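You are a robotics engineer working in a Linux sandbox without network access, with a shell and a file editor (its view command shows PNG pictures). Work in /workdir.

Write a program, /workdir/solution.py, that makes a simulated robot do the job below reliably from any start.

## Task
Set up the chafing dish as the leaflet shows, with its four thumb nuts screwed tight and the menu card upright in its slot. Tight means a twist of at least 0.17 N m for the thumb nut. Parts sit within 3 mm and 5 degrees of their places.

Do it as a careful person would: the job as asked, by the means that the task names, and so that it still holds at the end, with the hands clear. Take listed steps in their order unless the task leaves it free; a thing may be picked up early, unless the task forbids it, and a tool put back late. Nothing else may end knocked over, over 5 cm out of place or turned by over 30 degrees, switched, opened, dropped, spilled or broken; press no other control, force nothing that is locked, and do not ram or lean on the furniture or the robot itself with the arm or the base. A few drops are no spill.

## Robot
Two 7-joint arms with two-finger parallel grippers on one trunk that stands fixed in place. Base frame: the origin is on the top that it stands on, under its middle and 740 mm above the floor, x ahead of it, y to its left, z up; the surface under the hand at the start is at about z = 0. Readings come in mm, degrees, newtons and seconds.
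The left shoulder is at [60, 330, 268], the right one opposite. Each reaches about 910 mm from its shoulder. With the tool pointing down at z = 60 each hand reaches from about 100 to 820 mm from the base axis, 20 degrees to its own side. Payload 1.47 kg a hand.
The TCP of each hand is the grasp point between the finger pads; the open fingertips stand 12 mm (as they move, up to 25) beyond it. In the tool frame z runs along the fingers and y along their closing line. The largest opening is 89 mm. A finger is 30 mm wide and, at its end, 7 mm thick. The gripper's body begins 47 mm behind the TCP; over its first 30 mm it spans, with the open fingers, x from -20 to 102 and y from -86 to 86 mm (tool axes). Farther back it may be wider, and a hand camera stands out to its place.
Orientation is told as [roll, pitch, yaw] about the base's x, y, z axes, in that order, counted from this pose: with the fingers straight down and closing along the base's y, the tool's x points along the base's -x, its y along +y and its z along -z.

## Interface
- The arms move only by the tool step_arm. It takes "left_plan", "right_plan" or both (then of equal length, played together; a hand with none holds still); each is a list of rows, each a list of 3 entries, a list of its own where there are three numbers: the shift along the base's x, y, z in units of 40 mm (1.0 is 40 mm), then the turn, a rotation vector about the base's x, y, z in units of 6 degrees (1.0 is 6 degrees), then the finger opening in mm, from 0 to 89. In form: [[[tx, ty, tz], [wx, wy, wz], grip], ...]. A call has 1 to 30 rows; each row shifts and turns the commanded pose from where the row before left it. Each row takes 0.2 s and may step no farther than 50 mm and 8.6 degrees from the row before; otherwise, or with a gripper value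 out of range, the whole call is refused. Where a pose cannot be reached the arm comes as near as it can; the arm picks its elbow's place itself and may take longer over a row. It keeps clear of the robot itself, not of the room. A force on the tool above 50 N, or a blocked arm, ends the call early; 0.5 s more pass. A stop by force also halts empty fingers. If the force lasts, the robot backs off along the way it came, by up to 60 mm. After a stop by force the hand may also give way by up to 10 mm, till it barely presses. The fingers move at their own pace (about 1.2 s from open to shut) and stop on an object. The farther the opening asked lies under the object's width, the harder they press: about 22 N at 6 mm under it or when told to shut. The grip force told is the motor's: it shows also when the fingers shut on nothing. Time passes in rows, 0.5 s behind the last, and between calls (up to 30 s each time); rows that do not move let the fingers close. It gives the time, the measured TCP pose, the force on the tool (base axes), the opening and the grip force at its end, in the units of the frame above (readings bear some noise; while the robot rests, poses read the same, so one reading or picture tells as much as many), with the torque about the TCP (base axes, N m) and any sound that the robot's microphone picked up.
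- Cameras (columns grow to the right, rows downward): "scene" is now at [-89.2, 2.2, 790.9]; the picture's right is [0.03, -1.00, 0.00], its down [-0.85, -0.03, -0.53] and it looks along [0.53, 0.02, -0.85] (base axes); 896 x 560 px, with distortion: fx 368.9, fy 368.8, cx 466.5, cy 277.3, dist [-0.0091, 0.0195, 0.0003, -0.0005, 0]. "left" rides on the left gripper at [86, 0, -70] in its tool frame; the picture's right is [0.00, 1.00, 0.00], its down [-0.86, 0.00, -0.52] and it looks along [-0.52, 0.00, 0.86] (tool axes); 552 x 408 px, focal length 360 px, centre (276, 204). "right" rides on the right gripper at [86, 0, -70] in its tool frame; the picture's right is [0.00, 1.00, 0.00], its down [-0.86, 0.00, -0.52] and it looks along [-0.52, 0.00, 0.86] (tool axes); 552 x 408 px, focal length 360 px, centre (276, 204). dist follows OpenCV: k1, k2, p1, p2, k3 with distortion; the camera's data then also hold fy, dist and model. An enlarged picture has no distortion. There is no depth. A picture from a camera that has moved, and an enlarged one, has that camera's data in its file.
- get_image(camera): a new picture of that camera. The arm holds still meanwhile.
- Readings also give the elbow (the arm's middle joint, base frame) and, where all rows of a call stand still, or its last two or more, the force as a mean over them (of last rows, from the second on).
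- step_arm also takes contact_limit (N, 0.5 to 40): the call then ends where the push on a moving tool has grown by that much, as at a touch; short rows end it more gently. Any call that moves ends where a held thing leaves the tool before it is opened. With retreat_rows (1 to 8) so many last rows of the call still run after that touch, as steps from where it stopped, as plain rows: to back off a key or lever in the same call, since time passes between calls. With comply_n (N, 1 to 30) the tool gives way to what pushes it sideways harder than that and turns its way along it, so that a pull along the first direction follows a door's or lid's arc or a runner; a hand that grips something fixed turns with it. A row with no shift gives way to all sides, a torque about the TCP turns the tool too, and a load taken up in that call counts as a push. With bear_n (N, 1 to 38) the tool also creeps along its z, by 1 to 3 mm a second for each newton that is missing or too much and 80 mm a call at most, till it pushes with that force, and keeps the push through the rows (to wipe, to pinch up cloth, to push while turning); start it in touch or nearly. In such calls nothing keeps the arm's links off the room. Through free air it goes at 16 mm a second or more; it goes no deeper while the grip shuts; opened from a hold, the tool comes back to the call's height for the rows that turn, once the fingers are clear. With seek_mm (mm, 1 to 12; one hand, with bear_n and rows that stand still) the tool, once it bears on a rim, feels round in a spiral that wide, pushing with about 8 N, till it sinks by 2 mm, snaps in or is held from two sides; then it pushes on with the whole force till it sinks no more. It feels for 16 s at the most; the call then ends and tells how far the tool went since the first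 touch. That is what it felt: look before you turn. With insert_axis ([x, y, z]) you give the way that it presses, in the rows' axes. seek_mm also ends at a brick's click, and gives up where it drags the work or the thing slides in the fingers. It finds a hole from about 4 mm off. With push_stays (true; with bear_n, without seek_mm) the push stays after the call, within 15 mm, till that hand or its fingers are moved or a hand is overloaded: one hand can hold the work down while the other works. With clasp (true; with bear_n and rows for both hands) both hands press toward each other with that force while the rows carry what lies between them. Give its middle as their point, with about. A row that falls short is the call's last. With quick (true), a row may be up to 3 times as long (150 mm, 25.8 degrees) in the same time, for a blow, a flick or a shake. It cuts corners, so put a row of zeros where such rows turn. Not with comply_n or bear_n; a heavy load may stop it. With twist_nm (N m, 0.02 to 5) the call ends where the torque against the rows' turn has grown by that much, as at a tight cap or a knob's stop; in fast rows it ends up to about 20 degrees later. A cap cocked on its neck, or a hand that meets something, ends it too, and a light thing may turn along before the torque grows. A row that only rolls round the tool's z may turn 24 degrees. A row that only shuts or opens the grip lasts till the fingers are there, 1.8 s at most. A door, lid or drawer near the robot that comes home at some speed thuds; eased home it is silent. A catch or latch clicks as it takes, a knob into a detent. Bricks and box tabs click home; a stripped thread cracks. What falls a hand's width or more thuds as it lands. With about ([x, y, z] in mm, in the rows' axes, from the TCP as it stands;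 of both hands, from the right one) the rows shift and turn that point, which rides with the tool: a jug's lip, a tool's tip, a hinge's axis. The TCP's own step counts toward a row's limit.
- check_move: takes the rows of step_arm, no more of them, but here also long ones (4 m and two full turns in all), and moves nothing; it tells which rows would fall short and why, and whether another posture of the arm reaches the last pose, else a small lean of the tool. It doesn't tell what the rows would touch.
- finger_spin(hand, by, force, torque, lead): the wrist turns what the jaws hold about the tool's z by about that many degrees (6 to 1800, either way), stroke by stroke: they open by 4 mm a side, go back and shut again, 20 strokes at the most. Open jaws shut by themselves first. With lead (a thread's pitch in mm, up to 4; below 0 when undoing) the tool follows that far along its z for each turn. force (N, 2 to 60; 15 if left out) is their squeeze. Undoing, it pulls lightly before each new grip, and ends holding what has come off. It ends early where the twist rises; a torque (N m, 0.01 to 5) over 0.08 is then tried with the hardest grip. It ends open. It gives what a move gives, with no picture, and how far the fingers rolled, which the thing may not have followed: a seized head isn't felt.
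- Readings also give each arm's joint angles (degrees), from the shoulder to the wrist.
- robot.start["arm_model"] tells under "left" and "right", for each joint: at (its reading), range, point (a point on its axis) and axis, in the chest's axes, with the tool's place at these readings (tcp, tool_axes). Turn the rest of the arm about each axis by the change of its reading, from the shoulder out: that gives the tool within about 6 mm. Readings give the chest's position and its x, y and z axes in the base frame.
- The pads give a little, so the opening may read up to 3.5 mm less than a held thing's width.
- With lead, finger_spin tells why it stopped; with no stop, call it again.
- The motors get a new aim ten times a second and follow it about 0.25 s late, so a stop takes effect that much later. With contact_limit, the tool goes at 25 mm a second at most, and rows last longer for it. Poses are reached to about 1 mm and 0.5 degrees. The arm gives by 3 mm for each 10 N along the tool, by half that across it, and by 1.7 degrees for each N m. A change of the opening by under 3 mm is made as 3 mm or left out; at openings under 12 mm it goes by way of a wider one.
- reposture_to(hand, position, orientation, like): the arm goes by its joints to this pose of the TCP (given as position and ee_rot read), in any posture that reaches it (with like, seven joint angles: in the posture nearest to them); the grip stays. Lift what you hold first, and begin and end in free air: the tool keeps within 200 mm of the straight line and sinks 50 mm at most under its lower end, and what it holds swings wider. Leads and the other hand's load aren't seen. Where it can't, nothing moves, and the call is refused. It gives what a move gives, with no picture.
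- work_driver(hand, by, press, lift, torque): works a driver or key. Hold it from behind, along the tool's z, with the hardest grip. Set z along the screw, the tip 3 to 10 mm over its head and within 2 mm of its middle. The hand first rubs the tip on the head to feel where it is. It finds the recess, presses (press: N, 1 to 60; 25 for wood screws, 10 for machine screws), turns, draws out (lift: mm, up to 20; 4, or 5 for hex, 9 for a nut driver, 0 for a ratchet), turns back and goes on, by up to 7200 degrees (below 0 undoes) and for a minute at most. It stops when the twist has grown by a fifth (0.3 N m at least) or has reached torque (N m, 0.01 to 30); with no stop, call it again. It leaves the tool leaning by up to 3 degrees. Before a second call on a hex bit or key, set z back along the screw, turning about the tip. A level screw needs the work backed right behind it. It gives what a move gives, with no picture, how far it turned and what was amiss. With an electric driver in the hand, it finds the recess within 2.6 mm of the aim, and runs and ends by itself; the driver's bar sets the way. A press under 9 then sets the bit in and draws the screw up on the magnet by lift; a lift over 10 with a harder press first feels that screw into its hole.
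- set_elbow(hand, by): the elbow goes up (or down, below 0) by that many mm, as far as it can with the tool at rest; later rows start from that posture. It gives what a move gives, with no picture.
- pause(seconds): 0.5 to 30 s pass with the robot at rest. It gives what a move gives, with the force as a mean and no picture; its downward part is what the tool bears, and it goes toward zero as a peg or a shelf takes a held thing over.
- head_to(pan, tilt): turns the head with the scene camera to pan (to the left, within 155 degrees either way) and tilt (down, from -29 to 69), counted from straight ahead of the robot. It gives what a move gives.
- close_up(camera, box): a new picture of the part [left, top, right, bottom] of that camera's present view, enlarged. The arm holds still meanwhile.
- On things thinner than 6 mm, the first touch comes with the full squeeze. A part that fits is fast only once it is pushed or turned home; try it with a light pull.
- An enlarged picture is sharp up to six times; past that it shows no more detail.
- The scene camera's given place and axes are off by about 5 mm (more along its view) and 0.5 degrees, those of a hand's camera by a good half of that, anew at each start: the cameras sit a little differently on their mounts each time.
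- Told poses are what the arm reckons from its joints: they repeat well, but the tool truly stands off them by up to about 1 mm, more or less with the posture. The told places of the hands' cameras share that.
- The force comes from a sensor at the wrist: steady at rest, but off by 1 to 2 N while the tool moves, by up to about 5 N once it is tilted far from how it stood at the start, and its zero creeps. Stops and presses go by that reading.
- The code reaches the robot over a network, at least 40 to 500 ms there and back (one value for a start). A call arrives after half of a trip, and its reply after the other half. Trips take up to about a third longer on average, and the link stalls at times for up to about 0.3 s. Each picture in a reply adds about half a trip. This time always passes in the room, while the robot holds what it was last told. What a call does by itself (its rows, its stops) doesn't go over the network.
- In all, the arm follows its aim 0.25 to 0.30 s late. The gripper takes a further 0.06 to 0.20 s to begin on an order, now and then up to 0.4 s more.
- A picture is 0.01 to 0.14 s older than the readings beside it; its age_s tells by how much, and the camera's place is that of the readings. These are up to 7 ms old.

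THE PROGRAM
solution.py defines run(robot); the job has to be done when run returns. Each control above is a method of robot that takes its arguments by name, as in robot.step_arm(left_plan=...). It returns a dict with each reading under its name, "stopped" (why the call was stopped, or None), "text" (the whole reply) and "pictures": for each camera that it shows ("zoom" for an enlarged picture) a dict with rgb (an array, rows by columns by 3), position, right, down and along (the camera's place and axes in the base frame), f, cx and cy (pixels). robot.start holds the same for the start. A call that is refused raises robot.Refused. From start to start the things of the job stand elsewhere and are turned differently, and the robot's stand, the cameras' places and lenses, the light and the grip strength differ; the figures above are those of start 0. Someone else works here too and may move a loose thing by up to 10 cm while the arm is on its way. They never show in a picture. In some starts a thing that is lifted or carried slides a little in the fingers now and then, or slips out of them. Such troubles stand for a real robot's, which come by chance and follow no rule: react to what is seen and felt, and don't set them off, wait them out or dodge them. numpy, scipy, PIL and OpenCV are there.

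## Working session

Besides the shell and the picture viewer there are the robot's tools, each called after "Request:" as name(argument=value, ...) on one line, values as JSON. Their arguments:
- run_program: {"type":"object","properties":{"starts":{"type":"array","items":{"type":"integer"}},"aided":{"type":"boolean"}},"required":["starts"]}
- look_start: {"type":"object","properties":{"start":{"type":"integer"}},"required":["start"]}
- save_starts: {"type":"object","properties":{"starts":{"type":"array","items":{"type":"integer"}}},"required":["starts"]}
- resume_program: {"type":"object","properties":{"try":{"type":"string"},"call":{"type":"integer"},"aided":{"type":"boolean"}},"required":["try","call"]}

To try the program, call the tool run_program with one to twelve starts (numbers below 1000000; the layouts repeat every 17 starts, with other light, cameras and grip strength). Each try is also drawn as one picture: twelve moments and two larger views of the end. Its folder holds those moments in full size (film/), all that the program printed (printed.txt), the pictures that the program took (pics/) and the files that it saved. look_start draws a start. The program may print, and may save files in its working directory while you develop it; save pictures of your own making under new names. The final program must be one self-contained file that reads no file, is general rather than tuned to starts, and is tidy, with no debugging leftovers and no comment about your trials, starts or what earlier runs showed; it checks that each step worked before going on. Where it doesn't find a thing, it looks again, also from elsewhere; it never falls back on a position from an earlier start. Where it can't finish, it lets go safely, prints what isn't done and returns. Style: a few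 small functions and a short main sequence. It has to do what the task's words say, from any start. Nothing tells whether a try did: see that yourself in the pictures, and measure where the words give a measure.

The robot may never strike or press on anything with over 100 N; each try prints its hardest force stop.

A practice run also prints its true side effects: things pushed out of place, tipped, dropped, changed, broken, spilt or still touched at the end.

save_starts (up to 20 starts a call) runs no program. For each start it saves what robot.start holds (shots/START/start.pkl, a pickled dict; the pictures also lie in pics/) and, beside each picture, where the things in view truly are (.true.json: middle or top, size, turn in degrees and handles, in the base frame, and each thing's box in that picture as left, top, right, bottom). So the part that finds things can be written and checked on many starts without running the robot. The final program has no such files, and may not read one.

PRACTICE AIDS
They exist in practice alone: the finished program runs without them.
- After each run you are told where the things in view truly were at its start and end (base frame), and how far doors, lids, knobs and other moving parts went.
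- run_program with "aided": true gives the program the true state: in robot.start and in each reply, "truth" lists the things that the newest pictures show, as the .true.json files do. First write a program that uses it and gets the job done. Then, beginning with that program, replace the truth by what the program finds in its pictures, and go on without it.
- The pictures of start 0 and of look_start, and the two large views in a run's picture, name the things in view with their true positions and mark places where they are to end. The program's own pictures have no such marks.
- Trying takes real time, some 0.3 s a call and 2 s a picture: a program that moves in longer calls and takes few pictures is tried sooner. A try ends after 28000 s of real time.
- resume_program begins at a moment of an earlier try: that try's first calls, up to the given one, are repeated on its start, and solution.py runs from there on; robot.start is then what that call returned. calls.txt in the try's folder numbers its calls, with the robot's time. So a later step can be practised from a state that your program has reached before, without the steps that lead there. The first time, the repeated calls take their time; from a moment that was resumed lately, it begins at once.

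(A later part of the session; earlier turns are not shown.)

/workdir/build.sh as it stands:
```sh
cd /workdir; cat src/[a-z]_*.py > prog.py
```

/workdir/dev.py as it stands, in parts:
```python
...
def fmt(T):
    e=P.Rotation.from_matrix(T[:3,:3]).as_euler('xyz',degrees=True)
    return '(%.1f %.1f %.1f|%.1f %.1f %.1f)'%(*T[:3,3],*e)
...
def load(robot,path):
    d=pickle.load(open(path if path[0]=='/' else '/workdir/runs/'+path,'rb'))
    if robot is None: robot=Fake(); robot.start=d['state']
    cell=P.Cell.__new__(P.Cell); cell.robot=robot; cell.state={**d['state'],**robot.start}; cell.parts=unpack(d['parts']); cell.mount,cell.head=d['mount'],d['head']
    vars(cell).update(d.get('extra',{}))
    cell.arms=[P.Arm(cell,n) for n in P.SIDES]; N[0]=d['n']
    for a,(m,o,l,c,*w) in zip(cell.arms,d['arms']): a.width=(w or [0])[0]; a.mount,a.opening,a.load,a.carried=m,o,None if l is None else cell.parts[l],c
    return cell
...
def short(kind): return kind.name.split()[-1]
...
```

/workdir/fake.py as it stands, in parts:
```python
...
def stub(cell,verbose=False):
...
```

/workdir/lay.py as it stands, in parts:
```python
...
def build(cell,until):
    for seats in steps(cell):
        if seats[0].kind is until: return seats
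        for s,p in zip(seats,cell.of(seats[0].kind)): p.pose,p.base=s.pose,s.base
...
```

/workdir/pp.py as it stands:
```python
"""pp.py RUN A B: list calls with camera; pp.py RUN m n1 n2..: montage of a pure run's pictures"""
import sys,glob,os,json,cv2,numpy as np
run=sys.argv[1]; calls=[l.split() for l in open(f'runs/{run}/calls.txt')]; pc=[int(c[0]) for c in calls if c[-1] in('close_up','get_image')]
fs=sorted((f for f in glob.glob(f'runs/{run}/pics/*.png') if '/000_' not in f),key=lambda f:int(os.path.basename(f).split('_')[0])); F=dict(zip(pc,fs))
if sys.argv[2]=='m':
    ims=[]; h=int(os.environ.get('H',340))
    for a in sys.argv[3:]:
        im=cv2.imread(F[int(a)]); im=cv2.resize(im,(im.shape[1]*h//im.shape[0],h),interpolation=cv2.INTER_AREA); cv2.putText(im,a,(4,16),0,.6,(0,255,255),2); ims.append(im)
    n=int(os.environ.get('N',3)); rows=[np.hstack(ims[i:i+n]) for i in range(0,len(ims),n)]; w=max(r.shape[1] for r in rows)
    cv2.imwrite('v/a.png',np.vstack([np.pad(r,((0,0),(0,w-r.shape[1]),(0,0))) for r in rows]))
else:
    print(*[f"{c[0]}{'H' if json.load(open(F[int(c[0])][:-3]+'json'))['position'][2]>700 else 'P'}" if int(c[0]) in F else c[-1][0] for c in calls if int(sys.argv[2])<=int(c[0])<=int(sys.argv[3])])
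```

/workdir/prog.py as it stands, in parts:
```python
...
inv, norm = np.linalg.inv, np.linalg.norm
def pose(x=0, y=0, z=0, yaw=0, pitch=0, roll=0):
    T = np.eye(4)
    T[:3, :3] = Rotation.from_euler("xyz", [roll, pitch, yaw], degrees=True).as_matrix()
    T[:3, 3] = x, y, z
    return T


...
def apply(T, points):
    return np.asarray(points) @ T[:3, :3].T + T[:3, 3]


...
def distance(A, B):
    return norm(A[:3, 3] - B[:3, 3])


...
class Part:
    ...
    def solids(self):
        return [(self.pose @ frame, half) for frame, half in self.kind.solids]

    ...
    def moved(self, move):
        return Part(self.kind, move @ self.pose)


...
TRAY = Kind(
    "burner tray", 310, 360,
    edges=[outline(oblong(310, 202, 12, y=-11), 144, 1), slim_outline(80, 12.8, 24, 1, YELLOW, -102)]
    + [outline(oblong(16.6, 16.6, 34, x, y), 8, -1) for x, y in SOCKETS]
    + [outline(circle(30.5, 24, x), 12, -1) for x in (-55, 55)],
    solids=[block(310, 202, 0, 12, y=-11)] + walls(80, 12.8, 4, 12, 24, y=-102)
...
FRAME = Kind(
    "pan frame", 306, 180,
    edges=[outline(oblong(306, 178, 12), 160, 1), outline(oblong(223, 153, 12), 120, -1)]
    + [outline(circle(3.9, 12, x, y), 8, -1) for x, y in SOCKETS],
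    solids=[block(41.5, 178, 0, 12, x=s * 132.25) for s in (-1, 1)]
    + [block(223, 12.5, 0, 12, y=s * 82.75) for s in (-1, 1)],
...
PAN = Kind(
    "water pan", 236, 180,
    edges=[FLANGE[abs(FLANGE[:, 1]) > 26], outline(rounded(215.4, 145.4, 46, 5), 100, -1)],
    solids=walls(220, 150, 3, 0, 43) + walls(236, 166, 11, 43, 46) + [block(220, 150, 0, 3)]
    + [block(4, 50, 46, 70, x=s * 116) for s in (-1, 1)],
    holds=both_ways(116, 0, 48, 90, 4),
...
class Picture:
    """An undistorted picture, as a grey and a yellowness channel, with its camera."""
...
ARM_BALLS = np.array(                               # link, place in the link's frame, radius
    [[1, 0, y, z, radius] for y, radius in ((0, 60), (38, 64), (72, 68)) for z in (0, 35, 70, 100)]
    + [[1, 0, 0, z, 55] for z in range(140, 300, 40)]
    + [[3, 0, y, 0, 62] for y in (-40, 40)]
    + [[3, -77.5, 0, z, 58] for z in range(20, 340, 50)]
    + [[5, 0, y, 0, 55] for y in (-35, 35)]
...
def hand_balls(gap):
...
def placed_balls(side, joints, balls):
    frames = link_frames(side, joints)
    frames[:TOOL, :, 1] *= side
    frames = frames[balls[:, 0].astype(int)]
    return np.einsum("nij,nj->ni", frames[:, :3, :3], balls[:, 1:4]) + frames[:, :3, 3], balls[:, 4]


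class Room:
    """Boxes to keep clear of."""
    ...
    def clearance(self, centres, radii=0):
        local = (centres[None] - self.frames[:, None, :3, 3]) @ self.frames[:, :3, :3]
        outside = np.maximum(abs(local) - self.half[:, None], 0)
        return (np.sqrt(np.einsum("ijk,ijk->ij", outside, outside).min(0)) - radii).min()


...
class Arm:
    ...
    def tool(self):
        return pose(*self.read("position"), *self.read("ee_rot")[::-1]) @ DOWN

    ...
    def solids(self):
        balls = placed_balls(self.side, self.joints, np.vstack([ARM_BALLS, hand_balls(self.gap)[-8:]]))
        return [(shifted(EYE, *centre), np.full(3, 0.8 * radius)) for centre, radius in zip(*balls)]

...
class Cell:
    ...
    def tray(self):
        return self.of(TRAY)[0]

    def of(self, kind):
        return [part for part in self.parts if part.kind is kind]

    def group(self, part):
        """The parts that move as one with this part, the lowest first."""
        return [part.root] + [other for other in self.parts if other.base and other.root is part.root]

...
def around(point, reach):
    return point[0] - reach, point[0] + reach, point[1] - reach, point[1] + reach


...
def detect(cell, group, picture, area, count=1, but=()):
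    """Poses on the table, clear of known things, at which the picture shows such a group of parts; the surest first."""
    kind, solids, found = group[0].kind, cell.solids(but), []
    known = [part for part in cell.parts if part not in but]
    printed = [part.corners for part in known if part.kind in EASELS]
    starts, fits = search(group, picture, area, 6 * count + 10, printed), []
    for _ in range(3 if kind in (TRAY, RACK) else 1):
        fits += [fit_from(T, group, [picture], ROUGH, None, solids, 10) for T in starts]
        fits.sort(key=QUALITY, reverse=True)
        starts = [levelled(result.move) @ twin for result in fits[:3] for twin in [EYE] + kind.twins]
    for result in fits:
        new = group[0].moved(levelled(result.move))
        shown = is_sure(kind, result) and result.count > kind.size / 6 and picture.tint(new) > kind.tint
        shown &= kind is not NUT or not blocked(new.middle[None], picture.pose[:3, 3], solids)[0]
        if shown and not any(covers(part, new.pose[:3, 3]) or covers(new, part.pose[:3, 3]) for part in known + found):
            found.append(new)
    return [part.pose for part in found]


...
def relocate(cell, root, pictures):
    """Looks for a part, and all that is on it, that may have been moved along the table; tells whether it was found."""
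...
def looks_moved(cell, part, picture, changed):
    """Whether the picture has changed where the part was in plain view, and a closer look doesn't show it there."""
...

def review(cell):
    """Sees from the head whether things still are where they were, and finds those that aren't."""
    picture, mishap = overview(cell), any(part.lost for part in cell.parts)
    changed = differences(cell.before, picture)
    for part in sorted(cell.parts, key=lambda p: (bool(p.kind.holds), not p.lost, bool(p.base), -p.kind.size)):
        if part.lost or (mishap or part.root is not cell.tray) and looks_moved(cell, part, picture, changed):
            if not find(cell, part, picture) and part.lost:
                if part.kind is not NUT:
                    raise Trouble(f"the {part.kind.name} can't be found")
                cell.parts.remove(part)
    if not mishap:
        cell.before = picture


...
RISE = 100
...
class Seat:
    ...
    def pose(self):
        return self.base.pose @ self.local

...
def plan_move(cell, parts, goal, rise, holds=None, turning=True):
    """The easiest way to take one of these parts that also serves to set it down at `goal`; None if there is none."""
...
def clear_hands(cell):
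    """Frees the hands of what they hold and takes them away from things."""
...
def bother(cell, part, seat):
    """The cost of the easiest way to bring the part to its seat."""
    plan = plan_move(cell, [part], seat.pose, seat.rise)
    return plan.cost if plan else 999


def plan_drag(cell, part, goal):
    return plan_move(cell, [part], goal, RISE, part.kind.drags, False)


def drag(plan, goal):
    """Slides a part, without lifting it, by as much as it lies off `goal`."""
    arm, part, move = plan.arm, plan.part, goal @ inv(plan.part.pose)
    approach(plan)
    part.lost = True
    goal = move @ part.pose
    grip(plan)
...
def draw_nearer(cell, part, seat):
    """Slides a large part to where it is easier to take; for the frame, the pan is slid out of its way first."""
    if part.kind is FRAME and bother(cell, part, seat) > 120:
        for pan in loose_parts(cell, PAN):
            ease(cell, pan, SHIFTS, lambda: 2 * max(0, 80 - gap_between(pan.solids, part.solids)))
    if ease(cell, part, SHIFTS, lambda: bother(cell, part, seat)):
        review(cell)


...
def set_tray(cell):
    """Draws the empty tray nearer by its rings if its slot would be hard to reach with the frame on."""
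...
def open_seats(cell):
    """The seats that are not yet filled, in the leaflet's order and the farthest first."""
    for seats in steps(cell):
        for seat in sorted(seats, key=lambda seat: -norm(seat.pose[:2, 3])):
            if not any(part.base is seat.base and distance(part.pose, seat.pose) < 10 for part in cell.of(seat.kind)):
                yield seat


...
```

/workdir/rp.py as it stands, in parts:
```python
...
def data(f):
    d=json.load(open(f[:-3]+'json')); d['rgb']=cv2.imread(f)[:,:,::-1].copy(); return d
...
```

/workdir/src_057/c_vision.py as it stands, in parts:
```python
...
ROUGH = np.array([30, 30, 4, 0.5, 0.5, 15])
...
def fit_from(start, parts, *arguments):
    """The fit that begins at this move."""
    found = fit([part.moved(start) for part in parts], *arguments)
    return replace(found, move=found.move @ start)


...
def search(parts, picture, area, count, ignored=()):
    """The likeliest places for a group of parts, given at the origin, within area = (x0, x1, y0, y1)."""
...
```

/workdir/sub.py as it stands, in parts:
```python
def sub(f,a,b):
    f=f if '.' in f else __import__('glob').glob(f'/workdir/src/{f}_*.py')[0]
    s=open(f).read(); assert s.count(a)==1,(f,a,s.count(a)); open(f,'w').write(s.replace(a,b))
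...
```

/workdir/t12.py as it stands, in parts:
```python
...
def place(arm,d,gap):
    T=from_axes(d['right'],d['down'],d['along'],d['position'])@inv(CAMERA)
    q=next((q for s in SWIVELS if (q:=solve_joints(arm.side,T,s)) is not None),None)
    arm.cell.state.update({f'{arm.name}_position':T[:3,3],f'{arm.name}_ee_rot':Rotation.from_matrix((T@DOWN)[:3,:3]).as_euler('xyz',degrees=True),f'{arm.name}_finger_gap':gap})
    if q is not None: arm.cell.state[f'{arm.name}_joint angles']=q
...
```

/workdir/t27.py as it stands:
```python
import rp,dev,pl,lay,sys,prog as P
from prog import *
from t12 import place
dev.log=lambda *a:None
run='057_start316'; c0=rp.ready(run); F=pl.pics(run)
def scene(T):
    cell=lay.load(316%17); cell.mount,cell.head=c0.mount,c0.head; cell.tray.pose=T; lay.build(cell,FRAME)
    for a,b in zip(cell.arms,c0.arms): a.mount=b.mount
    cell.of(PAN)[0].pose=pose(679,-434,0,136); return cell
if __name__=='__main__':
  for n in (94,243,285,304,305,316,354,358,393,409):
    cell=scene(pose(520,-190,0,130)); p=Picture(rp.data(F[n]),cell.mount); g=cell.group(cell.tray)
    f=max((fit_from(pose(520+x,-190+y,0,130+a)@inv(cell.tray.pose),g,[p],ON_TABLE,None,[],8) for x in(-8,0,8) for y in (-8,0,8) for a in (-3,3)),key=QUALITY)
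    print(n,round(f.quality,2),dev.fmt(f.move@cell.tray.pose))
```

```bash
cd /workdir && cat fake.py && cat lay.py && grep -n "def hand_balls" -A22 src/d_reach.py && grep -n "class Room" -A32 src/*.py | head -60 && grep -n "drags" src/b_parts.py
```

```text
"""offline: a kinematic stand-in for the robot, with vision stubbed out"""
import dev,lay,sys,time
import prog as P
from prog import *
class Fake:
    Refused=KeyError
    def __init__(s,cell,verbose=False): s.cell=cell; s.v=verbose; s.worst={}; s.n=0; s.path=[]; s.notes=[]
    def put(s,arm,q,gap=None):
        T=link_frames(arm.side,q)[TOOL]
        r={f'{arm.name}_position':T[:3,3],f'{arm.name}_ee_rot':Rotation.from_matrix((T@DOWN)[:3,:3]).as_euler('xyz',degrees=True),f'{arm.name}_joint angles':q,'stopped':None,'time':0}
        if gap is not None: r[f'{arm.name}_finger_gap']=gap
        s.path.append(T[:3,3]); return r
    def watch(s,arm,q,what):
        c=arm.room().clearance(*placed_balls(arm.side,q,ARM_BALLS))
        if c<s.worst.get('arm',(99,))[0]: s.worst['arm']=(round(c),what)
    def reposture_to(s,hand,position,orientation,like):
        arm=s.cell.arms[hand=='right']; s.n+=1
        for q in np.linspace(arm.joints,like,8): s.watch(arm,q,'travel')
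        if s.v: print('   rep',hand,np.round(like),np.round(position),np.round(orientation),arm.load and f'lean{lean(link_frames(arm.side,like)[7]@arm.carried):.0f} {(link_frames(arm.side,like)[7]@arm.carried)[:3,3].round()}')
        return s.put(arm,np.array(like))
    def finger_spin(s,hand,**k): return {'stopped':'torque asked'}
    def step_arm(s,left_plan=None,right_plan=None,about=None,**k):
        arm=s.cell.arms[right_plan is not None]; rows=left_plan or right_plan; q=arm.joints.copy(); T=arm.tool; s.n+=1; stop=None
        for t,w,g in rows:
            T=shifted(from_twist(np.r_[0,0,0,6*np.array(w)])@shifted(T,*-T[:3,3]),*(T[:3,3]+40*np.array(t)))
            for _ in range(20):
                F=link_frames(arm.side,q); miss=np.r_[T[:3,3]-F[7,:3,3],200*np.radians(turn_between(F[7],T))]
                if abs(miss).max()<.02: break
                ax=np.array([F[i,:3,1] if i%2 else arm.side*F[i,:3,2] for i in range(7)])
                J=np.vstack([np.cross(ax,F[7,:3,3]-F[:7,:3,3]).T,200*ax.T]); d=np.degrees(J.T@np.linalg.solve(J@J.T+np.eye(6),miss))
                q=np.clip(q+d*min(1,5/abs(d).max()),*LIMITS)
            if abs(miss).max()>2 and not stop: stop=1; s.notes.append(f'short{abs(miss).max():.0f}@{sys._getframe(4).f_code.co_name}/{sys._getframe(5).f_code.co_name}')
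            s.watch(arm,q,'slide')
        if s.v: print('   step',arm.name,np.round(q),np.round(T[:3,3]),g)
        return s.put(arm,q,g if g else s.width)
def stub(cell,verbose=False):
    R=cell.robot=Fake(cell,verbose)
    class Pic: fingers=[]
    P.Arm.look=P.Cell.look=lambda *a:Pic()
    P.refit=lambda *a,**k:Fit(EYE,1,99,EYE); P.in_plain_view=P.check_way_up=P.aligned=P.sight=P.check_load=lambda *a,**k:None
    P.review=lambda cell:[setattr(p,'lost',False) for p in cell.parts]; P.complete=lambda *a:None
    if not hasattr(P,'_approach'): P._approach=P.approach
    def approach(plan): R.width=plan.hold.width; P._approach(plan)
    def lower(arm,level,limit=6): arm.slide(shifted(arm.tool,z=max(level,0)-arm.load.pose[2,3]),pace=10); return 0
    P.approach=approach; P.lower=lower
    if not hasattr(P,'_centre'): P._centre=P.centre
    def centre(cell,seat,part):
        part.pose=shifted(part.pose,1.2,1.2); P._centre(cell,seat,part)
        if part.nudges!=1: R.notes.append(f'nudges{part.nudges}')
    P.centre=centre
    if not hasattr(P,'_ease'): P._ease=P.ease
    def ease(cell,part,shifts,cost):
        c=cost(); r=P._ease(cell,part,shifts,cost)
        if c>37: R.notes.append(f'cost {c:.0f}>{cost():.0f}')
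        return r
    P.ease=ease
    if not hasattr(P,'_view'): P._view=P.Arm.viewpoint
    def viewpoint(arm,point,span,*a,**k):
        r=P._view(arm,point,span,*a,**k)
        if r is None and not a: R.notes.append('noview')
        if r is not None and a: R.notes.append(f'side{a[0][0]}')
        return r
    P.Arm.viewpoint=viewpoint
    if not hasattr(P,'_lift'): P._lift=P.lift
    def lift(arm):
        z=arm.tool[2,3]; P._lift(arm); h=round(arm.tool[2,3]-z-arm.load.kind.droop)
        if h>36: R.notes.append(f'lift{h}')
    P.lift=lift
    if not hasattr(P,"_up"): P._up=P.stand_up
    P.stand_up=lambda arm:P._up(arm) and False
    return R
P.overhang=lambda *a,c=iter([4,0]*99):next(c)
def whole(i,verbose=None,plans=False):
    cell=lay.load(i); out=[]
    for x,y,_ in np.vstack([circle(r,0,*cell.of(NUT)[0].pose[:2,3]) for r in (50,70,90,120)]):
        if len(cell.of(NUT))<4 and Room(cell.solids()).clearance(np.array([[x,y,10.]]))>38: cell.parts.append(Part(NUT,pose(x,y)))
    R=stub(cell); P.print=lambda *a:R.notes.append(str(a[0])[14:]); dev.log=lambda *a:R.notes.append(' '.join(map(str,a[1:5]))) if a[0]=='== PLAN' and plans else None
    P.carry=dev._carry; dev.RNG[0]=np.random.default_rng(0)
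    def stage(name,f):
        R.worst={}; R.path=[]; R.n=0; R.notes=[]; R.v=name==verbose; t=time.process_time()
        try: f(); P.clear_hands(cell)
        except Trouble as e: R.notes.append(f'FAILED {e}')
        w=R.worst.get('arm',(99,''))
        if w[0]<15 or R.notes or name=='frame': out.append(f"   {name} {w} calls{R.n} {time.process_time()-t:.0f}s {sorted(set(R.notes))[-6:]}")
        return not any('FAILED' in n for n in R.notes)
    stage('tray',lambda:P.set_tray(cell)); n=0
    while (seat:=next(P.open_seats(cell),None)) and n<17 and stage(dev.short(seat.kind),lambda:P.fill(cell,seat)): n+=1
    return '\n'.join([f'{i}: {n}']+out)
if __name__=='__main__':
    from multiprocessing import Pool
    a=sys.argv[1:]
    if a and not a[-1].isdigit(): print(whole(int(a[0]),a[1],True))
    else:
        for l in Pool(2,maxtasksperchild=1).imap(whole,map(int,a or [0,1,3,4,5,6,7,8,9,10,11,12,13,16])): print(l,flush=True)
"""offline: every layout's parts at their true places, with the easel as seen"""
import dev,pickle,os
from prog import *
from tv import truth
from asm import R,true_part
def make(i):
    cell=Cell(R()); cell.parts=[true_part(t) for t in truth(i)]
    d=pickle.load(open(f'shots/{i}/start.pkl','rb'))['pictures']['scene']
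    K=np.array([[d['f'],0,d['cx']],[0,d.get('fy',d['f']),d['cy']],[0,0,1]]); K2=K.copy(); K2[1,1]=d['f']
    d=dict(d,rgb=cv2.undistort(d['rgb'],K,np.array(d.get('dist',[0,0,0,0.])),None,K2))
    pic=Picture(d); dev.SAVE[0]=False
    T=dev._detect(cell,[Part(TRAY,EYE)],pic,around(cell.tray.pose[:3,3],60),but=cell.parts)
    off=(cell.tray.pose-T[0])[:3,3] if T else np.zeros(3)
    EASEL=EASELS[i in(14,15)]; E=dev._detect(cell,[Part(EASEL,EYE)],pic,(100,700,-600,300),but=cell.parts)
    card=cell.of(CARD)[0]; cell.parts.append(Part(RACK,levelled(card.pose@pose(-95))))
    for p in cell.of(LEG)+[card]: p.base=cell.parts[-1]
    if E: cell.parts.append(Part(EASEL,shifted(E[0],*off)))
    print(i,off.round(),dev.fmt(cell.parts[-1].pose) if E else None,len(cell.of(NUT)),flush=True)
    return dev.pack(cell.parts)
def load(i,until=None):
    cell=Cell(R()); cell.parts=dev.unpack(pickle.load(open('layouts.pkl','rb'))[i])
    for a in cell.arms:
        T=link_frames(a.side,PARKED)[TOOL]
        cell.state.update({f'{a.name}_position':T[:3,3],f'{a.name}_ee_rot':Rotation.from_matrix((T@DOWN)[:3,:3]).as_euler('xyz',degrees=True),f'{a.name}_finger_gap':88})
    cell.spots=[p.moved(EYE) for p in cell.parts if p.kind.holds and not p.base]
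    return cell
def build(cell,until):
    for seats in steps(cell):
        if seats[0].kind is until: return seats
        for s,p in zip(seats,cell.of(seats[0].kind)): p.pose,p.base=s.pose,s.base
if __name__=='__main__':
    from multiprocessing import Pool
    pickle.dump(Pool(2).map(make,range(17)),open('layouts.pkl','wb'))
76:def hand_balls(gap):
77-    tip, half = fingertip(gap), gap / 2
78-    finger = ([[x, half + 3.5, tip - z, 3.5] for x in (-11.5, -6, 0, 6, 11.5) for z in (3.5, 9)]
79-              + [[x, half + 6.5, tip - z, 6.5] for x in (-8.5, 0, 8.5) for z in (16, 24, 32)]
80-              + [[x, y, -55, 9] for x, y in ((-12, 22), (20, 22), (28, 6))]
81-              + [[-46, 9, z, 12] for z in (-87, -105)]
82-              + [[x, half + 18, tip - 44, 11] for x in (-6, 6)]
83-              + [[0, 37 + 0.74 * half, -43, 17], [0, 28, -72, 25], [0, 15, -105, 37], [0, 12, -145, 42]])
84-    balls = np.vstack([finger, np.multiply(finger, [1, -1, 1, 1]), [[84, 0, -78, 25], [50, 0, -100, 22]]])
85-    return np.c_[np.full(len(balls), TOOL), balls]
86-
87-
88-def points_in(solids):
89-    return np.vstack([apply(frame, list(product(*[np.linspace(-h, h, int(h // 14) + 2) for h in half])))
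90-                      for frame, half in solids])
91-
92-
93-def load_balls(kind, carried):
94-    """Points all over a part that rides with the tool, and where they would be if it sagged."""
95-    points = points_in(Part(kind, carried).solids)
96-    sagged = points + np.outer(abs(points[:, 1]), [0, 0, kind.droop / kind.size])
97-    return np.array([[TOOL, *point, 0] for point in np.unique(np.r_[points, sagged], axis=0)])
98-
src/d_reach.py:107:class Room:
src/d_reach.py-108-    """Boxes to keep clear of."""
src/d_reach.py-109-
src/d_reach.py-110-    def __init__(self, solids):
src/d_reach.py-111-        self.frames, self.half = np.array([s[0] for s in solids]), np.array([s[1] for s in solids])
src/d_reach.py-112-
src/d_reach.py-113-    def clearance(self, centres, radii=0):
src/d_reach.py-114-        local = (centres[None] - self.frames[:, None, :3, 3]) @ self.frames[:, :3, :3]
src/d_reach.py-115-        outside = np.maximum(abs(local) - self.half[:, None], 0)
src/d_reach.py-116-        return (np.sqrt(np.einsum("ijk,ijk->ij", outside, outside).min(0)) - radii).min()
src/d_reach.py-117-
src/d_reach.py-118-
src/d_reach.py-119-def gap_between(these, those):
src/d_reach.py-120-    return min(Room(those).clearance(points_in(these)), Room(these).clearance(points_in(those)))
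src/d_reach.py-121-
src/d_reach.py-122-
77:    drags: list = field(default_factory=list)       # holds for sliding it along
213:    drags=both_ways(0, 0, 14, 90, 56), twins=[pose(y=-22, yaw=180)])
240:    drags=[hold for off in (0, -30, 30, -60, 60) for hold in both_ways(132.25, off, 3, 90, 41.5, abs(off) / 6)],
255:    drags=both_ways(116, 0, 48, 90, 4) + both_ways(0, 77.5, 34, 0, 11, 10), topples=88, droop=70)
263:    drags=both_ways(0, 67, 50, 0, 4), topples=88)
269:    holds=all_round(14, 24), drags=all_round(14, 24), topples=64)
286:    drags=[Hold(T @ BOARD @ pose(x, 142, -1.5, roll=90) @ pose(yaw=flip), 3, 0, 40)
```

```bash
cd /workdir && export OMP_NUM_THREADS=1 && grep -n "^def distance" -A3 src/a_geometry.py && cat > ed.py <<'E'
from sub import *
sub('f','''    known = [part for part in cell.parts if part not in but]
    printed = [part.corners for part in known if part.kind in EASELS]
''','''    others = [part for part in cell.parts if part not in but]
    known = [part for part in others if part.kind is kind or part.pose[2, 3] < 1 and not part.lost]
    printed = [part.corners for part in others if part.kind in EASELS]
''')
sub('f','''def review(cell):
    """Sees from the head whether things still are where they were, and finds those that aren't."""
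''','''def review(cell, stand_too=False):
    """Sees from the head whether things still are where they were, and finds those that aren't."""
''')
sub('f','''        if part.lost or (mishap or part.root is not cell.tray) and looks_moved(cell, part, picture, changed):
''','''        doubtful = mishap or stand_too or part.root is not cell.tray
        if part.lost or doubtful and looks_moved(cell, part, picture, changed):
''')
sub('g','''def plan_drag(cell, part, goal):
    return plan_move(cell, [part], goal, RISE, part.kind.drags, False)
''','''def plan_drag(cell, part, goal):
    """The easiest way to slide the part to `goal` with the hand clear of other things all along; None if there is none."""
    room, holds = Room(cell.solids(but=[part])), []
    way = np.linspace(part.pose, goal, 2 + int(distance(part.pose, goal) / 8))[1:-1]
    for hold in part.kind.drags:
        hand = hand_balls(hold.width)
        if all(room.clearance(apply(T @ hold.grasp, hand[:, 1:4]), hand[:, 4]) > 2 for T in way):
            holds.append(hold)
    return plan_move(cell, [part], goal, RISE, holds, False) if holds else None
'''.replace("all along; None if there is none.","all along, or None."))
sub('h','''lambda: bother(cell, part, seat)):
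        review(cell)''','''lambda: bother(cell, part, seat)):
        review(cell, stand_too=True)''')
E
PYTHONPATH=. python ed.py && sh build.sh && awk 'length>120' prog.py; sed -i 's/P.review=lambda cell:/P.review=lambda cell,**k:/' fake.py; grep -n "review\|plan_drag" dev.py
cat > t29.py <<'E'
import dev,lay,sys,fake,prog as P
from prog import *
new=P.plan_drag
def old(cell,part,goal): return P.plan_move(cell,[part],goal,RISE,part.kind.drags,False)
def one(a):
    i,seed=a; out=[]
    for name,f in (('old',old),('new',new)):
        P.plan_drag=f; cell=lay.load(i); rng=np.random.default_rng(seed)
        if seed:
            for p in cell.parts:
                if p.kind in (TRAY,FRAME,PAN)+tuple(EASELS): p.pose=p.pose@pose(*rng.normal(0,1.5,2),0,rng.normal(0,.5))
        R=fake.stub(cell); P.print=lambda *a:R.notes.append(str(a[0])[14:]); dev.log=lambda *a:None; P.carry=dev._carry
        drags=[]
        if not hasattr(P,'_drag'): P._drag=P.drag
        def drag(plan,goal):
            hand=hand_balls(plan.hold.width); room=Room(cell.solids(but=[plan.part]))
            c=min(room.clearance(apply(T@plan.hold.grasp,hand[:,1:4]),hand[:,4]) for T in np.linspace(plan.part.pose,goal,15))
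            drags.append(f'{dev.short(plan.part.kind)}{(goal-plan.part.pose)[:2,3].round()}c{c:.0f}'); P._drag(plan,goal)
        P.drag=drag
        try:
            P.set_tray(cell); P.clear_hands(cell)
            for kind in (FRAME,PAN):
                seat=lay.build(cell,kind)[0]; P.draw_nearer(cell,cell.of(kind)[0],seat); P.clear_hands(cell)
                drags.append(f'={P.bother(cell,cell.of(kind)[0],seat):.0f}')
        except Trouble as e: drags.append(str(e))
        out.append(' '.join(drags))
        if '[' not in out[0]: break
    return f'{i}/{seed}: '+('  ||  '.join(out) if len(set(out))>1 else out[0])
if __name__=='__main__':
    from multiprocessing import Pool
    seeds=eval(sys.argv[1])
    for l in Pool(2,maxtasksperchild=1).imap(one,[(int(i),s) for i in sys.argv[2:] for s in seeds]): print(l,flush=True)
E
time timeout 560 python t29.py [0] 0 1 2 3 4 5 6 7 8 9 10 11 12 13 14 16
```

```text
65:def distance(A, B):
66-    return norm(A[:3, 3] - B[:3, 3])
67-
68-
0/0: pan[-26. -15.]c9 frame[-50.   0.]c13 =45 =21
1/0: tray[-38.   1.]c50 =6 =1
2/0: frame[-50.   0.]c15 =17 =3
3/0: pan[-50.   0.]c25 frame[-35. -61.]c1 =168 =20  ||  pan[-50.   0.]c25 frame[-35. -61.]c5 =168 =20
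4/0: tray[-25. -29.]c98 pan[-50.   0.]c42 frame[-50.   0.]c8 =60 =9
5/0: =33 =9
6/0: pan[-43. -25.]c5 frame[-35. -61.]c6 =95 =10
7/0: pan[-50.   0.]c47 frame[-70.   0.]c7 =54 =13
8/0: tray[-24. -29.]c51 =87 pan[-15. -26.]c7 =12
9/0: frame[-30.   0.]c7 =30 =4
10/0: tray[-27. -27.]c111 pan[-43. -25.]c15 frame[-61. -35.]c6 =52 =9
11/0: pan[-70.   0.]c33 frame[-61. -35.]c27 =29 =2
12/0: frame[-50.   0.]c1 =37 pan[-43. -25.]c5 =6  ||  frame[-43. -25.]c15 =46 pan[-43. -25.]c5 =6
13/0: tray[-38.   4.]c60 =7 =3
14/0: =35 =7
16/0: frame[-50.   0.]c23 =27 =3
real	8m34.406s
user	16m28.051s
sys	0m1.040s
```

```bash
cd /workdir && export OMP_NUM_THREADS=1 && cat > t30.py <<'E'
from t27 import *
for n in (357,358,409,410):
    cell=scene(pose(538.6,-177.4,0,133.8)); d=rp.data(F[n]); arm=cell.arms[1]
    fr=cell.of(FRAME)[0]; fr.pose=cell.tray.pose@pose(z=200)
    if d['position'][2]<700: place(arm,d,30)
    p=Picture(d,cell.mount) if d['position'][2]>700 else Picture(d,arm.mount,arm.fingers)
    print(n,P.relocate(cell,cell.tray,[p]),dev.fmt(cell.tray.pose),flush=True)
E
cat > t31.py <<'E'
from t27 import *
import fake
cell=scene(pose(538.6,-177.4,0,133.8)); cell.of(PAN)[0].pose=pose(723,-409,0,135)
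R=fake.stub(cell,False); dev.log=lambda *a:print(*a) if a[0]=='=== PLAN' else None
def watch(arm,q,what):
    room=Room([s for p in cell.group(cell.tray) for s in p.solids])
    a,h=[room.clearance(*placed_balls(arm.side,q,b)) for b in (ARM_BALLS,hand_balls(arm.gap))]
    if min(a,h)<8: print('      near',what,round(a),round(h))
R.watch=watch
seat=next(open_seats(cell)); fr=cell.of(FRAME)[0]; print(dev.fmt(fr.pose))
P.draw_nearer(cell,fr,seat); print(dev.fmt(fr.pose),dev.fmt(cell.of(PAN)[0].pose),bother(cell,fr,seat))
E
(timeout 400 python t30.py > t30.out 2>&1 &) ; timeout 400 python t31.py; cat t30.out
```

```text
(903.0 -290.0 0.0|0.0 0.0 136.0)
      near slide 26 6
      near slide 29 4
      near slide 40 6
      near slide 45 6
      near slide 50 6
      near slide 53 6
      near slide 63 6
(868.0 -350.6 0.0|0.0 0.0 136.0) (679.7 -434.0 0.0|0.0 0.0 135.0) 119.42198885932149
357 False (538.6 -177.4 0.0|0.0 0.0 133.8)
358 False (538.6 -177.4 0.0|0.0 0.0 133.8)
409 True (512.3 -190.4 0.0|0.0 0.0 132.2)
410 True (512.2 -190.7 0.0|0.0 0.0 132.2)
```

```bash
cd /workdir && export OMP_NUM_THREADS=1 && python pp.py 057_start316 345 365; N=2 H=450 python pp.py 057_start316 m 357 358
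```

```text
r r r r r r r r 353P 354H s s 357P 358H r 360P 361H s s 364P 365H
```

View /workdir/v/a.png

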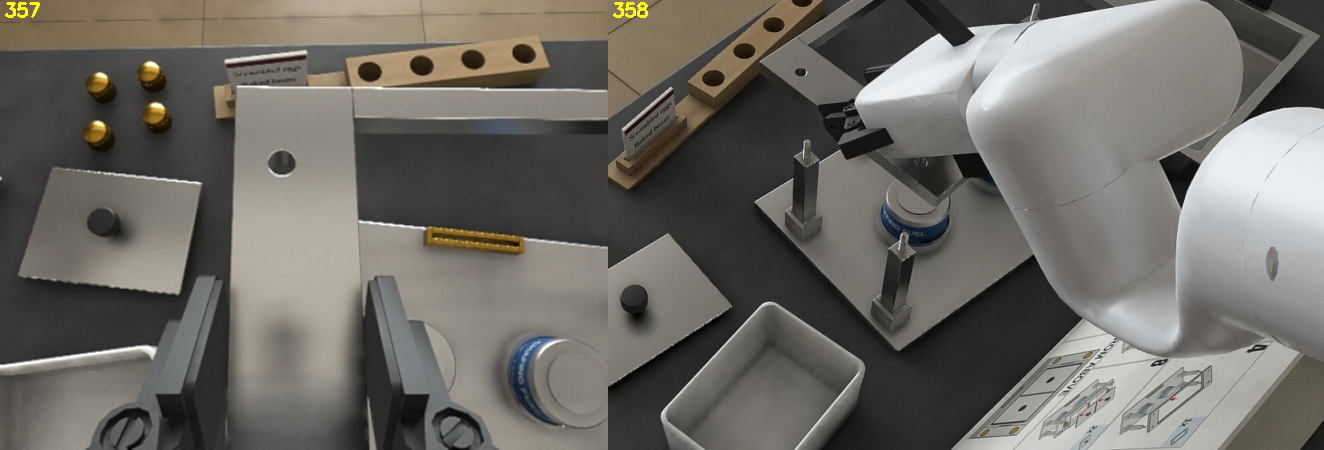

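```bash
cd /workdir && export OMP_NUM_THREADS=1 && grep -n "def place" -A12 t12.py; grep -n "^def search" -A42 src/c_vision.py | head -90; cat > t30.py <<'E'
from t27 import *
for n,h in ((357,358),(364,365)):
    cell=scene(pose(538.6,-177.4,0,133.8)); d=rp.data(F[n]); arm=cell.arms[1]
    place(arm,d,42)
    fr=cell.of(FRAME)[0]; fr.pose=cell.tray.pose@pose(z=arm.tool[2,3]-6); print(dev.fmt(arm.tool))
    p=Picture(rp.data(F[h]),cell.mount,arm.solids+arm.fingers)
    g=cell.group(cell.tray); up=[q.moved(inv(cell.tray.pose)) for q in g]
    print([dev.fmt(T) for T in search(up,p,around(cell.tray.pose[:3,3],130),16,[])])
    f=fit_from(pose(526.2,-188.2,0,127.8),up,[p],ROUGH,None,cell.solids(g),10); print(f.quality,f.count,dev.fmt(f.move))
    print(n,P.relocate(cell,cell.tray,[p]),dev.fmt(cell.tray.pose),flush=True)
E
timeout 400 python t30.py
```

```text
8:def place(arm,d,gap):
9-    T=from_axes(d['right'],d['down'],d['along'],d['position'])@inv(CAMERA)
10-    q=next((q for s in SWIVELS if (q:=solve_joints(arm.side,T,s)) is not None),None)
11-    arm.cell.state.update({f'{arm.name}_position':T[:3,3],f'{arm.name}_ee_rot':Rotation.from_matrix((T@DOWN)[:3,:3]).as_euler('xyz',degrees=True),f'{arm.name}_finger_gap':gap})
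12-    if q is not None: arm.cell.state[f'{arm.name}_joint angles']=q
13-def scene(run):
14-    """cell, arm, and the call numbers of the card's two hover looks"""
15-    c0=rp.ready(run); k=int(run.split('start')[1])%17; F=pl.pics(run); L=letters(run)
16-    m=list(re.finditer('ssPsr+(PPH)s+(PPH)',L))[-1]; g,a,b=m.start()+2,m.start(1),m.start(2)
17-    cell=lay.load(k); cell.mount,cell.head=c0.mount,c0.head; cell.tray.pose=c0.tray.pose@pose(y=38*(k in(1,5,13)))
18-    while len(cell.of(NUT))<4: cell.parts.append(Part(NUT,EYE))
19-    lay.build(cell,CARD); card=cell.of(CARD)[0]; d=rp.data(F[g]); best=None
20-    if norm((np.array(d['position'])-card.middle))>260: return None
205:def search(parts, picture, area, count, ignored=()):
206-    """The likeliest places for a group of parts, given at the origin, within area = (x0, x1, y0, y1)."""
207-    kind = parts[0].kind
208-    step = np.clip(kind.size / 25, 2, 10)
209-    middle = np.array([np.mean(area[:2]), np.mean(area[2:]), 0])
210-    maps = picture.direction_maps(np.clip(0.6 * step * picture.scale(middle), 1, 9), ignored)
211-    period = kind.period if lean(parts[0].pose) < 1 else 360
212-    tile = np.arange(-15, 16) * step
213-    shifts = np.array(list(product(tile, tile, [0])))
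214-    found, best = [], []
215-    for x, y in product(*[np.arange(low + tile[-1], high + tile[-1], 31 * step) for low, high in (area[:2], area[2:])]):
216-        if picture.inside(picture.project(apply(pose(x, y), tile[-1] * oblong(2, 2, 0))), -60).any():
217-            for yaw in np.arange(0, period or 1, np.degrees(2 * step / kind.size)):
218-                score = likeness(picture, maps, [part.moved(pose(x, y, 0, yaw)) for part in parts], shifts)
219-                found += [(score[i], x + shifts[i, 0], y + shifts[i, 1], yaw) for i in np.argsort(score)[:-40:-1]]
220-    for _, x, y, yaw in sorted(found, reverse=True)[:3000]:
221-        if len(best) < count and all(np.hypot(x - a, y - b) > step + 10 or 4 < abs(yaw - c) < period - 4
222-                                     for a, b, c in best):
223-            best.append((x, y, yaw))
224-    return [pose(x, y, 0, yaw) @ twin for x, y, yaw in best for twin in [EYE] + kind.twins]
225-
226-
227-def attitudes(kind):
228-    """Turns that cover the ways in which a fallen part may lie."""
229-    step = np.clip(1500 / kind.span, 8, 20)
230-    for tilt in np.linspace(0, kind.topples, round(kind.topples / step) + 1):
231-        spins = kind.period if kind.topples < 90 or not tilt else 0
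232-        for towards in np.linspace(0, 360, int(360 * np.sin(np.radians(tilt)) / step) + 1, endpoint=False):
233-            for spin in np.arange(0, spins or 1, step):
234-                yield pose(yaw=towards, pitch=tilt) @ pose(yaw=spin)
235-
236-
237:def search_anyhow(kind, pictures, point, count=16):
238-    """The likeliest poses of a part that lies anyhow on the first picture's line of sight to the point."""
239-    first, step, centred = pictures[0], max(2.2, kind.span / 30), pose(*-kind.box[0])
240-    along = first.sightline(first.project(point), np.arange(5, 190, 0.8 * step)) - point
241-    across = step * np.array(list(product(range(-10, 11), repeat=2))) @ first.pose[:3, :2].T
242-    maps = [picture.direction_maps(np.clip(0.8 * step * picture.scale(point), 1, 12)) for picture in pictures]
243-    parts = [Part(kind, pose(*point) @ turn @ centred) for turn in attitudes(kind)]
244-    rough = [(likeness(first, maps[0], [part], across), part) for part in parts]
245-    found, best = [], []
246-    for score, part in sorted(rough, key=lambda pair: -pair[0].max())[:1200]:
247-        shifts = (across[np.argsort(score)[-10:], None] + along).reshape(-1, 3)
248-        score = sum(likeness(picture, one, [part], shifts) for picture, one in zip(pictures, maps))
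249-        score *= part.corners[:, 2].min() + shifts[:, 2] > -1.5 * step
250-        found.append((score.max(), shifted(part.pose, *shifts[score.argmax()])))
251-    for _, T in sorted(found, key=lambda pair: -pair[0])[:20 * count]:
252-        corners = Part(kind, T).corners
253-        if len(best) < count and all(abs(corners - Part(kind, other).corners).max() > 2.5 * step for other in best):
254-            best.append(T)
255-    return [T @ twin for T in best for twin in [EYE] + kind.twins]
256-
257-
258-def tumbled(kind, T):
259-    """Poses of a small part that has its middle as at T, but lies in other ways."""
260-    middle, ahead = Part(kind, T).middle, heading(T[:3, 2])
261-    ways = product((0, 45, 90, 140, 180), range(0, 360, 30)) if kind is NUT else product(range(0, 121, 15), [0])
262-    return [pose(*middle, ahead + yaw, tilt) @ pose(*-kind.box[0]) @ twin
263-            for tilt, yaw in ways if tilt % 180 or not yaw for twin in [EYE] + kind.twins]
264-
265-
266-def grain(picture, nut, solids):
267-    """How well lines in the picture run as the nut's grooves and the rim of its hole would."""
268-    points, view = apply(nut.pose, KNURL[:, :3]), picture.pose[:3, 3] - nut.middle
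269-    across = np.cross(KNURL[:, 3:6] @ nut.pose[:3, :3].T, view)
270-    across /= norm(across, axis=1)[:, None] + 1e-9
271-    ripple, wrong = [abs([1, -2, 1] @ np.log([picture.values(GREY, points + k * step) + 15 for k in (-1, 0, 1)]))
272-                     for step in (across, np.cross(across, view / norm(view)))]
273-    return ((ripple - wrong) / (ripple + wrong + 0.2) - 0.05) @ picture.faces(points, points - nut.middle, 0.6, solids)
274-
275-
276-def lettering(picture, can, solids):
277-    """How much paler the can's label is along its bold line than where that would be if the can were upended."""
278-    can = can.moved(fit([can], [picture], [4, 4, 4, 0.01, 0.01, 0.01], solids=solids).move)
279-    ring = np.vstack([circle(29.4, z) for z in range(22, 30)])
(443.1 -84.7 232.5|179.9 -47.9 43.4)
['(528.6 -187.4 0.0|0.0 0.0 129.4)', '(545.6 -173.4 0.0|0.0 0.0 -50.6)', '(518.6 -197.4 0.0|0.0 0.0 122.0)', '(537.3 -185.7 0.0|0.0 0.0 -58.0)', '(538.6 -177.4 0.0|0.0 0.0 136.8)', '(553.7 -161.4 0.0|0.0 0.0 -43.2)', '(538.6 -187.4 0.0|0.0 0.0 -53.2)', '(521.0 -200.6 0.0|0.0 0.0 126.8)', '(538.6 -177.4 0.0|0.0 0.0 -45.8)', '(522.8 -192.7 0.0|0.0 0.0 134.2)', '(508.6 -197.4 0.0|0.0 0.0 114.6)', '(528.6 -188.2 0.0|0.0 0.0 -65.4)', '(528.6 -197.4 0.0|0.0 0.0 -60.6)', '(509.4 -208.2 0.0|0.0 0.0 119.4)', '(548.6 -137.4 0.0|0.0 0.0 11.1)', '(552.8 -159.0 0.0|0.0 0.0 -168.9)', '(538.6 -127.4 0.0|0.0 0.0 18.5)', '(545.6 -148.3 0.0|0.0 0.0 -161.5)', '(528.6 -207.4 0.0|0.0 0.0 114.6)', '(548.6 -198.2 0.0|0.0 0.0 -65.4)', '(548.6 -177.4 0.0|0.0 0.0 -38.4)', '(534.9 -194.6 0.0|0.0 0.0 141.6)', '(468.6 -187.4 0.0|0.0 0.0 62.8)', '(488.2 -197.4 0.0|0.0 0.0 -117.2)', '(508.6 -217.4 0.0|0.0 0.0 107.2)', '(529.6 -210.9 0.0|0.0 0.0 -72.8)', '(548.6 -167.4 0.0|0.0 0.0 144.2)', '(561.5 -149.6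 0.0|0.0 0.0 -35.8)', '(538.6 -107.4 0.0|0.0 0.0 33.3)', '(550.7 -125.8 0.0|0.0 0.0 -146.7)', '(538.6 -207.4 0.0|0.0 0.0 122.0)', '(557.3 -195.7 0.0|0.0 0.0 -58.0)']
0.788135593220339 233 (524.9 -188.9 1.8|0.4 0.4 127.5)
357 True (524.9 -188.9 0.0|0.0 0.0 127.5)
(443.0 -84.1 232.6|180.0 -47.9 43.4)
['(518.6 -187.4 0.0|0.0 0.0 125.7)', '(536.5 -174.6 0.0|0.0 0.0 -54.3)', '(538.6 -187.4 0.0|0.0 0.0 133.1)', '(554.7 -172.4 0.0|0.0 0.0 -46.9)', '(518.6 -197.4 0.0|0.0 0.0 118.3)', '(538.0 -187.0 0.0|0.0 0.0 -61.7)', '(538.6 -197.4 0.0|0.0 0.0 125.7)', '(556.5 -184.6 0.0|0.0 0.0 -54.3)', '(538.6 -187.4 0.0|0.0 0.0 -49.5)', '(521.9 -201.7 0.0|0.0 0.0 130.5)', '(548.6 -177.4 0.0|0.0 0.0 140.5)', '(562.6 -160.4 0.0|0.0 0.0 -39.5)', '(528.6 -187.4 0.0|0.0 0.0 -56.9)', '(510.2 -199.4 0.0|0.0 0.0 123.1)', '(518.6 -177.4 0.0|0.0 0.0 133.1)', '(534.7 -162.4 0.0|0.0 0.0 -46.9)', '(548.6 -177.4 0.0|0.0 0.0 -42.1)', '(533.9 -193.7 0.0|0.0 0.0 137.9)', '(538.6 -127.4 0.0|0.0 0.0 18.5)', '(545.6 -148.3 0.0|0.0 0.0 -161.5)', '(468.6 -187.4 0.0|0.0 0.0 59.1)', '(487.5 -198.7 0.0|0.0 0.0 -120.9)', '(548.6 -137.4 0.0|0.0 0.0 11.1)', '(552.8 -159.0 0.0|0.0 0.0 -168.9)', '(528.6 -217.4 0.0|0.0 0.0 114.6)', '(548.6 -208.2 0.0|0.0 0.0 -65.4)', '(538.6 -117.4 0.0|0.0 0.0 25.9)', '(548.2 -137.2 0.0|0.0 0.0 -154.1)', '(528.6 -97.4 0.0|0.0 0.0 48.1)', '(545.0 -112.1 0.0|0.0 0.0 -131.9)', '(508.6 -197.4 0.0|0.0 0.0 -60.6)', '(489.4 -208.2 0.0|0.0 0.0 119.4)']
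0.782608695652174 227 (525.0 -188.9 1.6|0.4 0.4 127.4)
364 True (525.0 -188.9 0.0|0.0 0.0 127.4)
```

```bash
cd /workdir && sh build.sh && cp prog.py solution.py && python -m pyflakes solution.py 2>/dev/null; python -c "import solution" && diff solution_057.py solution.py; cp solution.py solution_058.py; rm -rf src_058; cp -r src src_058
```

```text
1046,1047c1046,1048
<     known = [part for part in cell.parts if part not in but]
<     printed = [part.corners for part in known if part.kind in EASELS]
---
>     others = [part for part in cell.parts if part not in but]
>     known = [part for part in others if part.kind is kind or part.pose[2, 3] < 1 and not part.lost]
>     printed = [part.corners for part in others if part.kind in EASELS]
1266c1267
< def review(cell):
---
> def review(cell, stand_too=False):
1271c1272,1273
<         if part.lost or (mishap or part.root is not cell.tray) and looks_moved(cell, part, picture, changed):
---
>         doubtful = mishap or stand_too or part.root is not cell.tray
>         if part.lost or doubtful and looks_moved(cell, part, picture, changed):
1725c1727,1734
<     return plan_move(cell, [part], goal, RISE, part.kind.drags, False)
---
>     """The easiest way to slide the part to `goal` with the hand clear of other things all along, or None."""
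>     room, holds = Room(cell.solids(but=[part])), []
>     way = np.linspace(part.pose, goal, 2 + int(distance(part.pose, goal) / 8))[1:-1]
>     for hold in part.kind.drags:
>         hand = hand_balls(hold.width)
>         if all(room.clearance(apply(T @ hold.grasp, hand[:, 1:4]), hand[:, 4]) > 2 for T in way):
>             holds.append(hold)
>     return plan_move(cell, [part], goal, RISE, holds, False) if holds else None
1813c1822
<         review(cell)
---
>         review(cell, stand_too=True)
```

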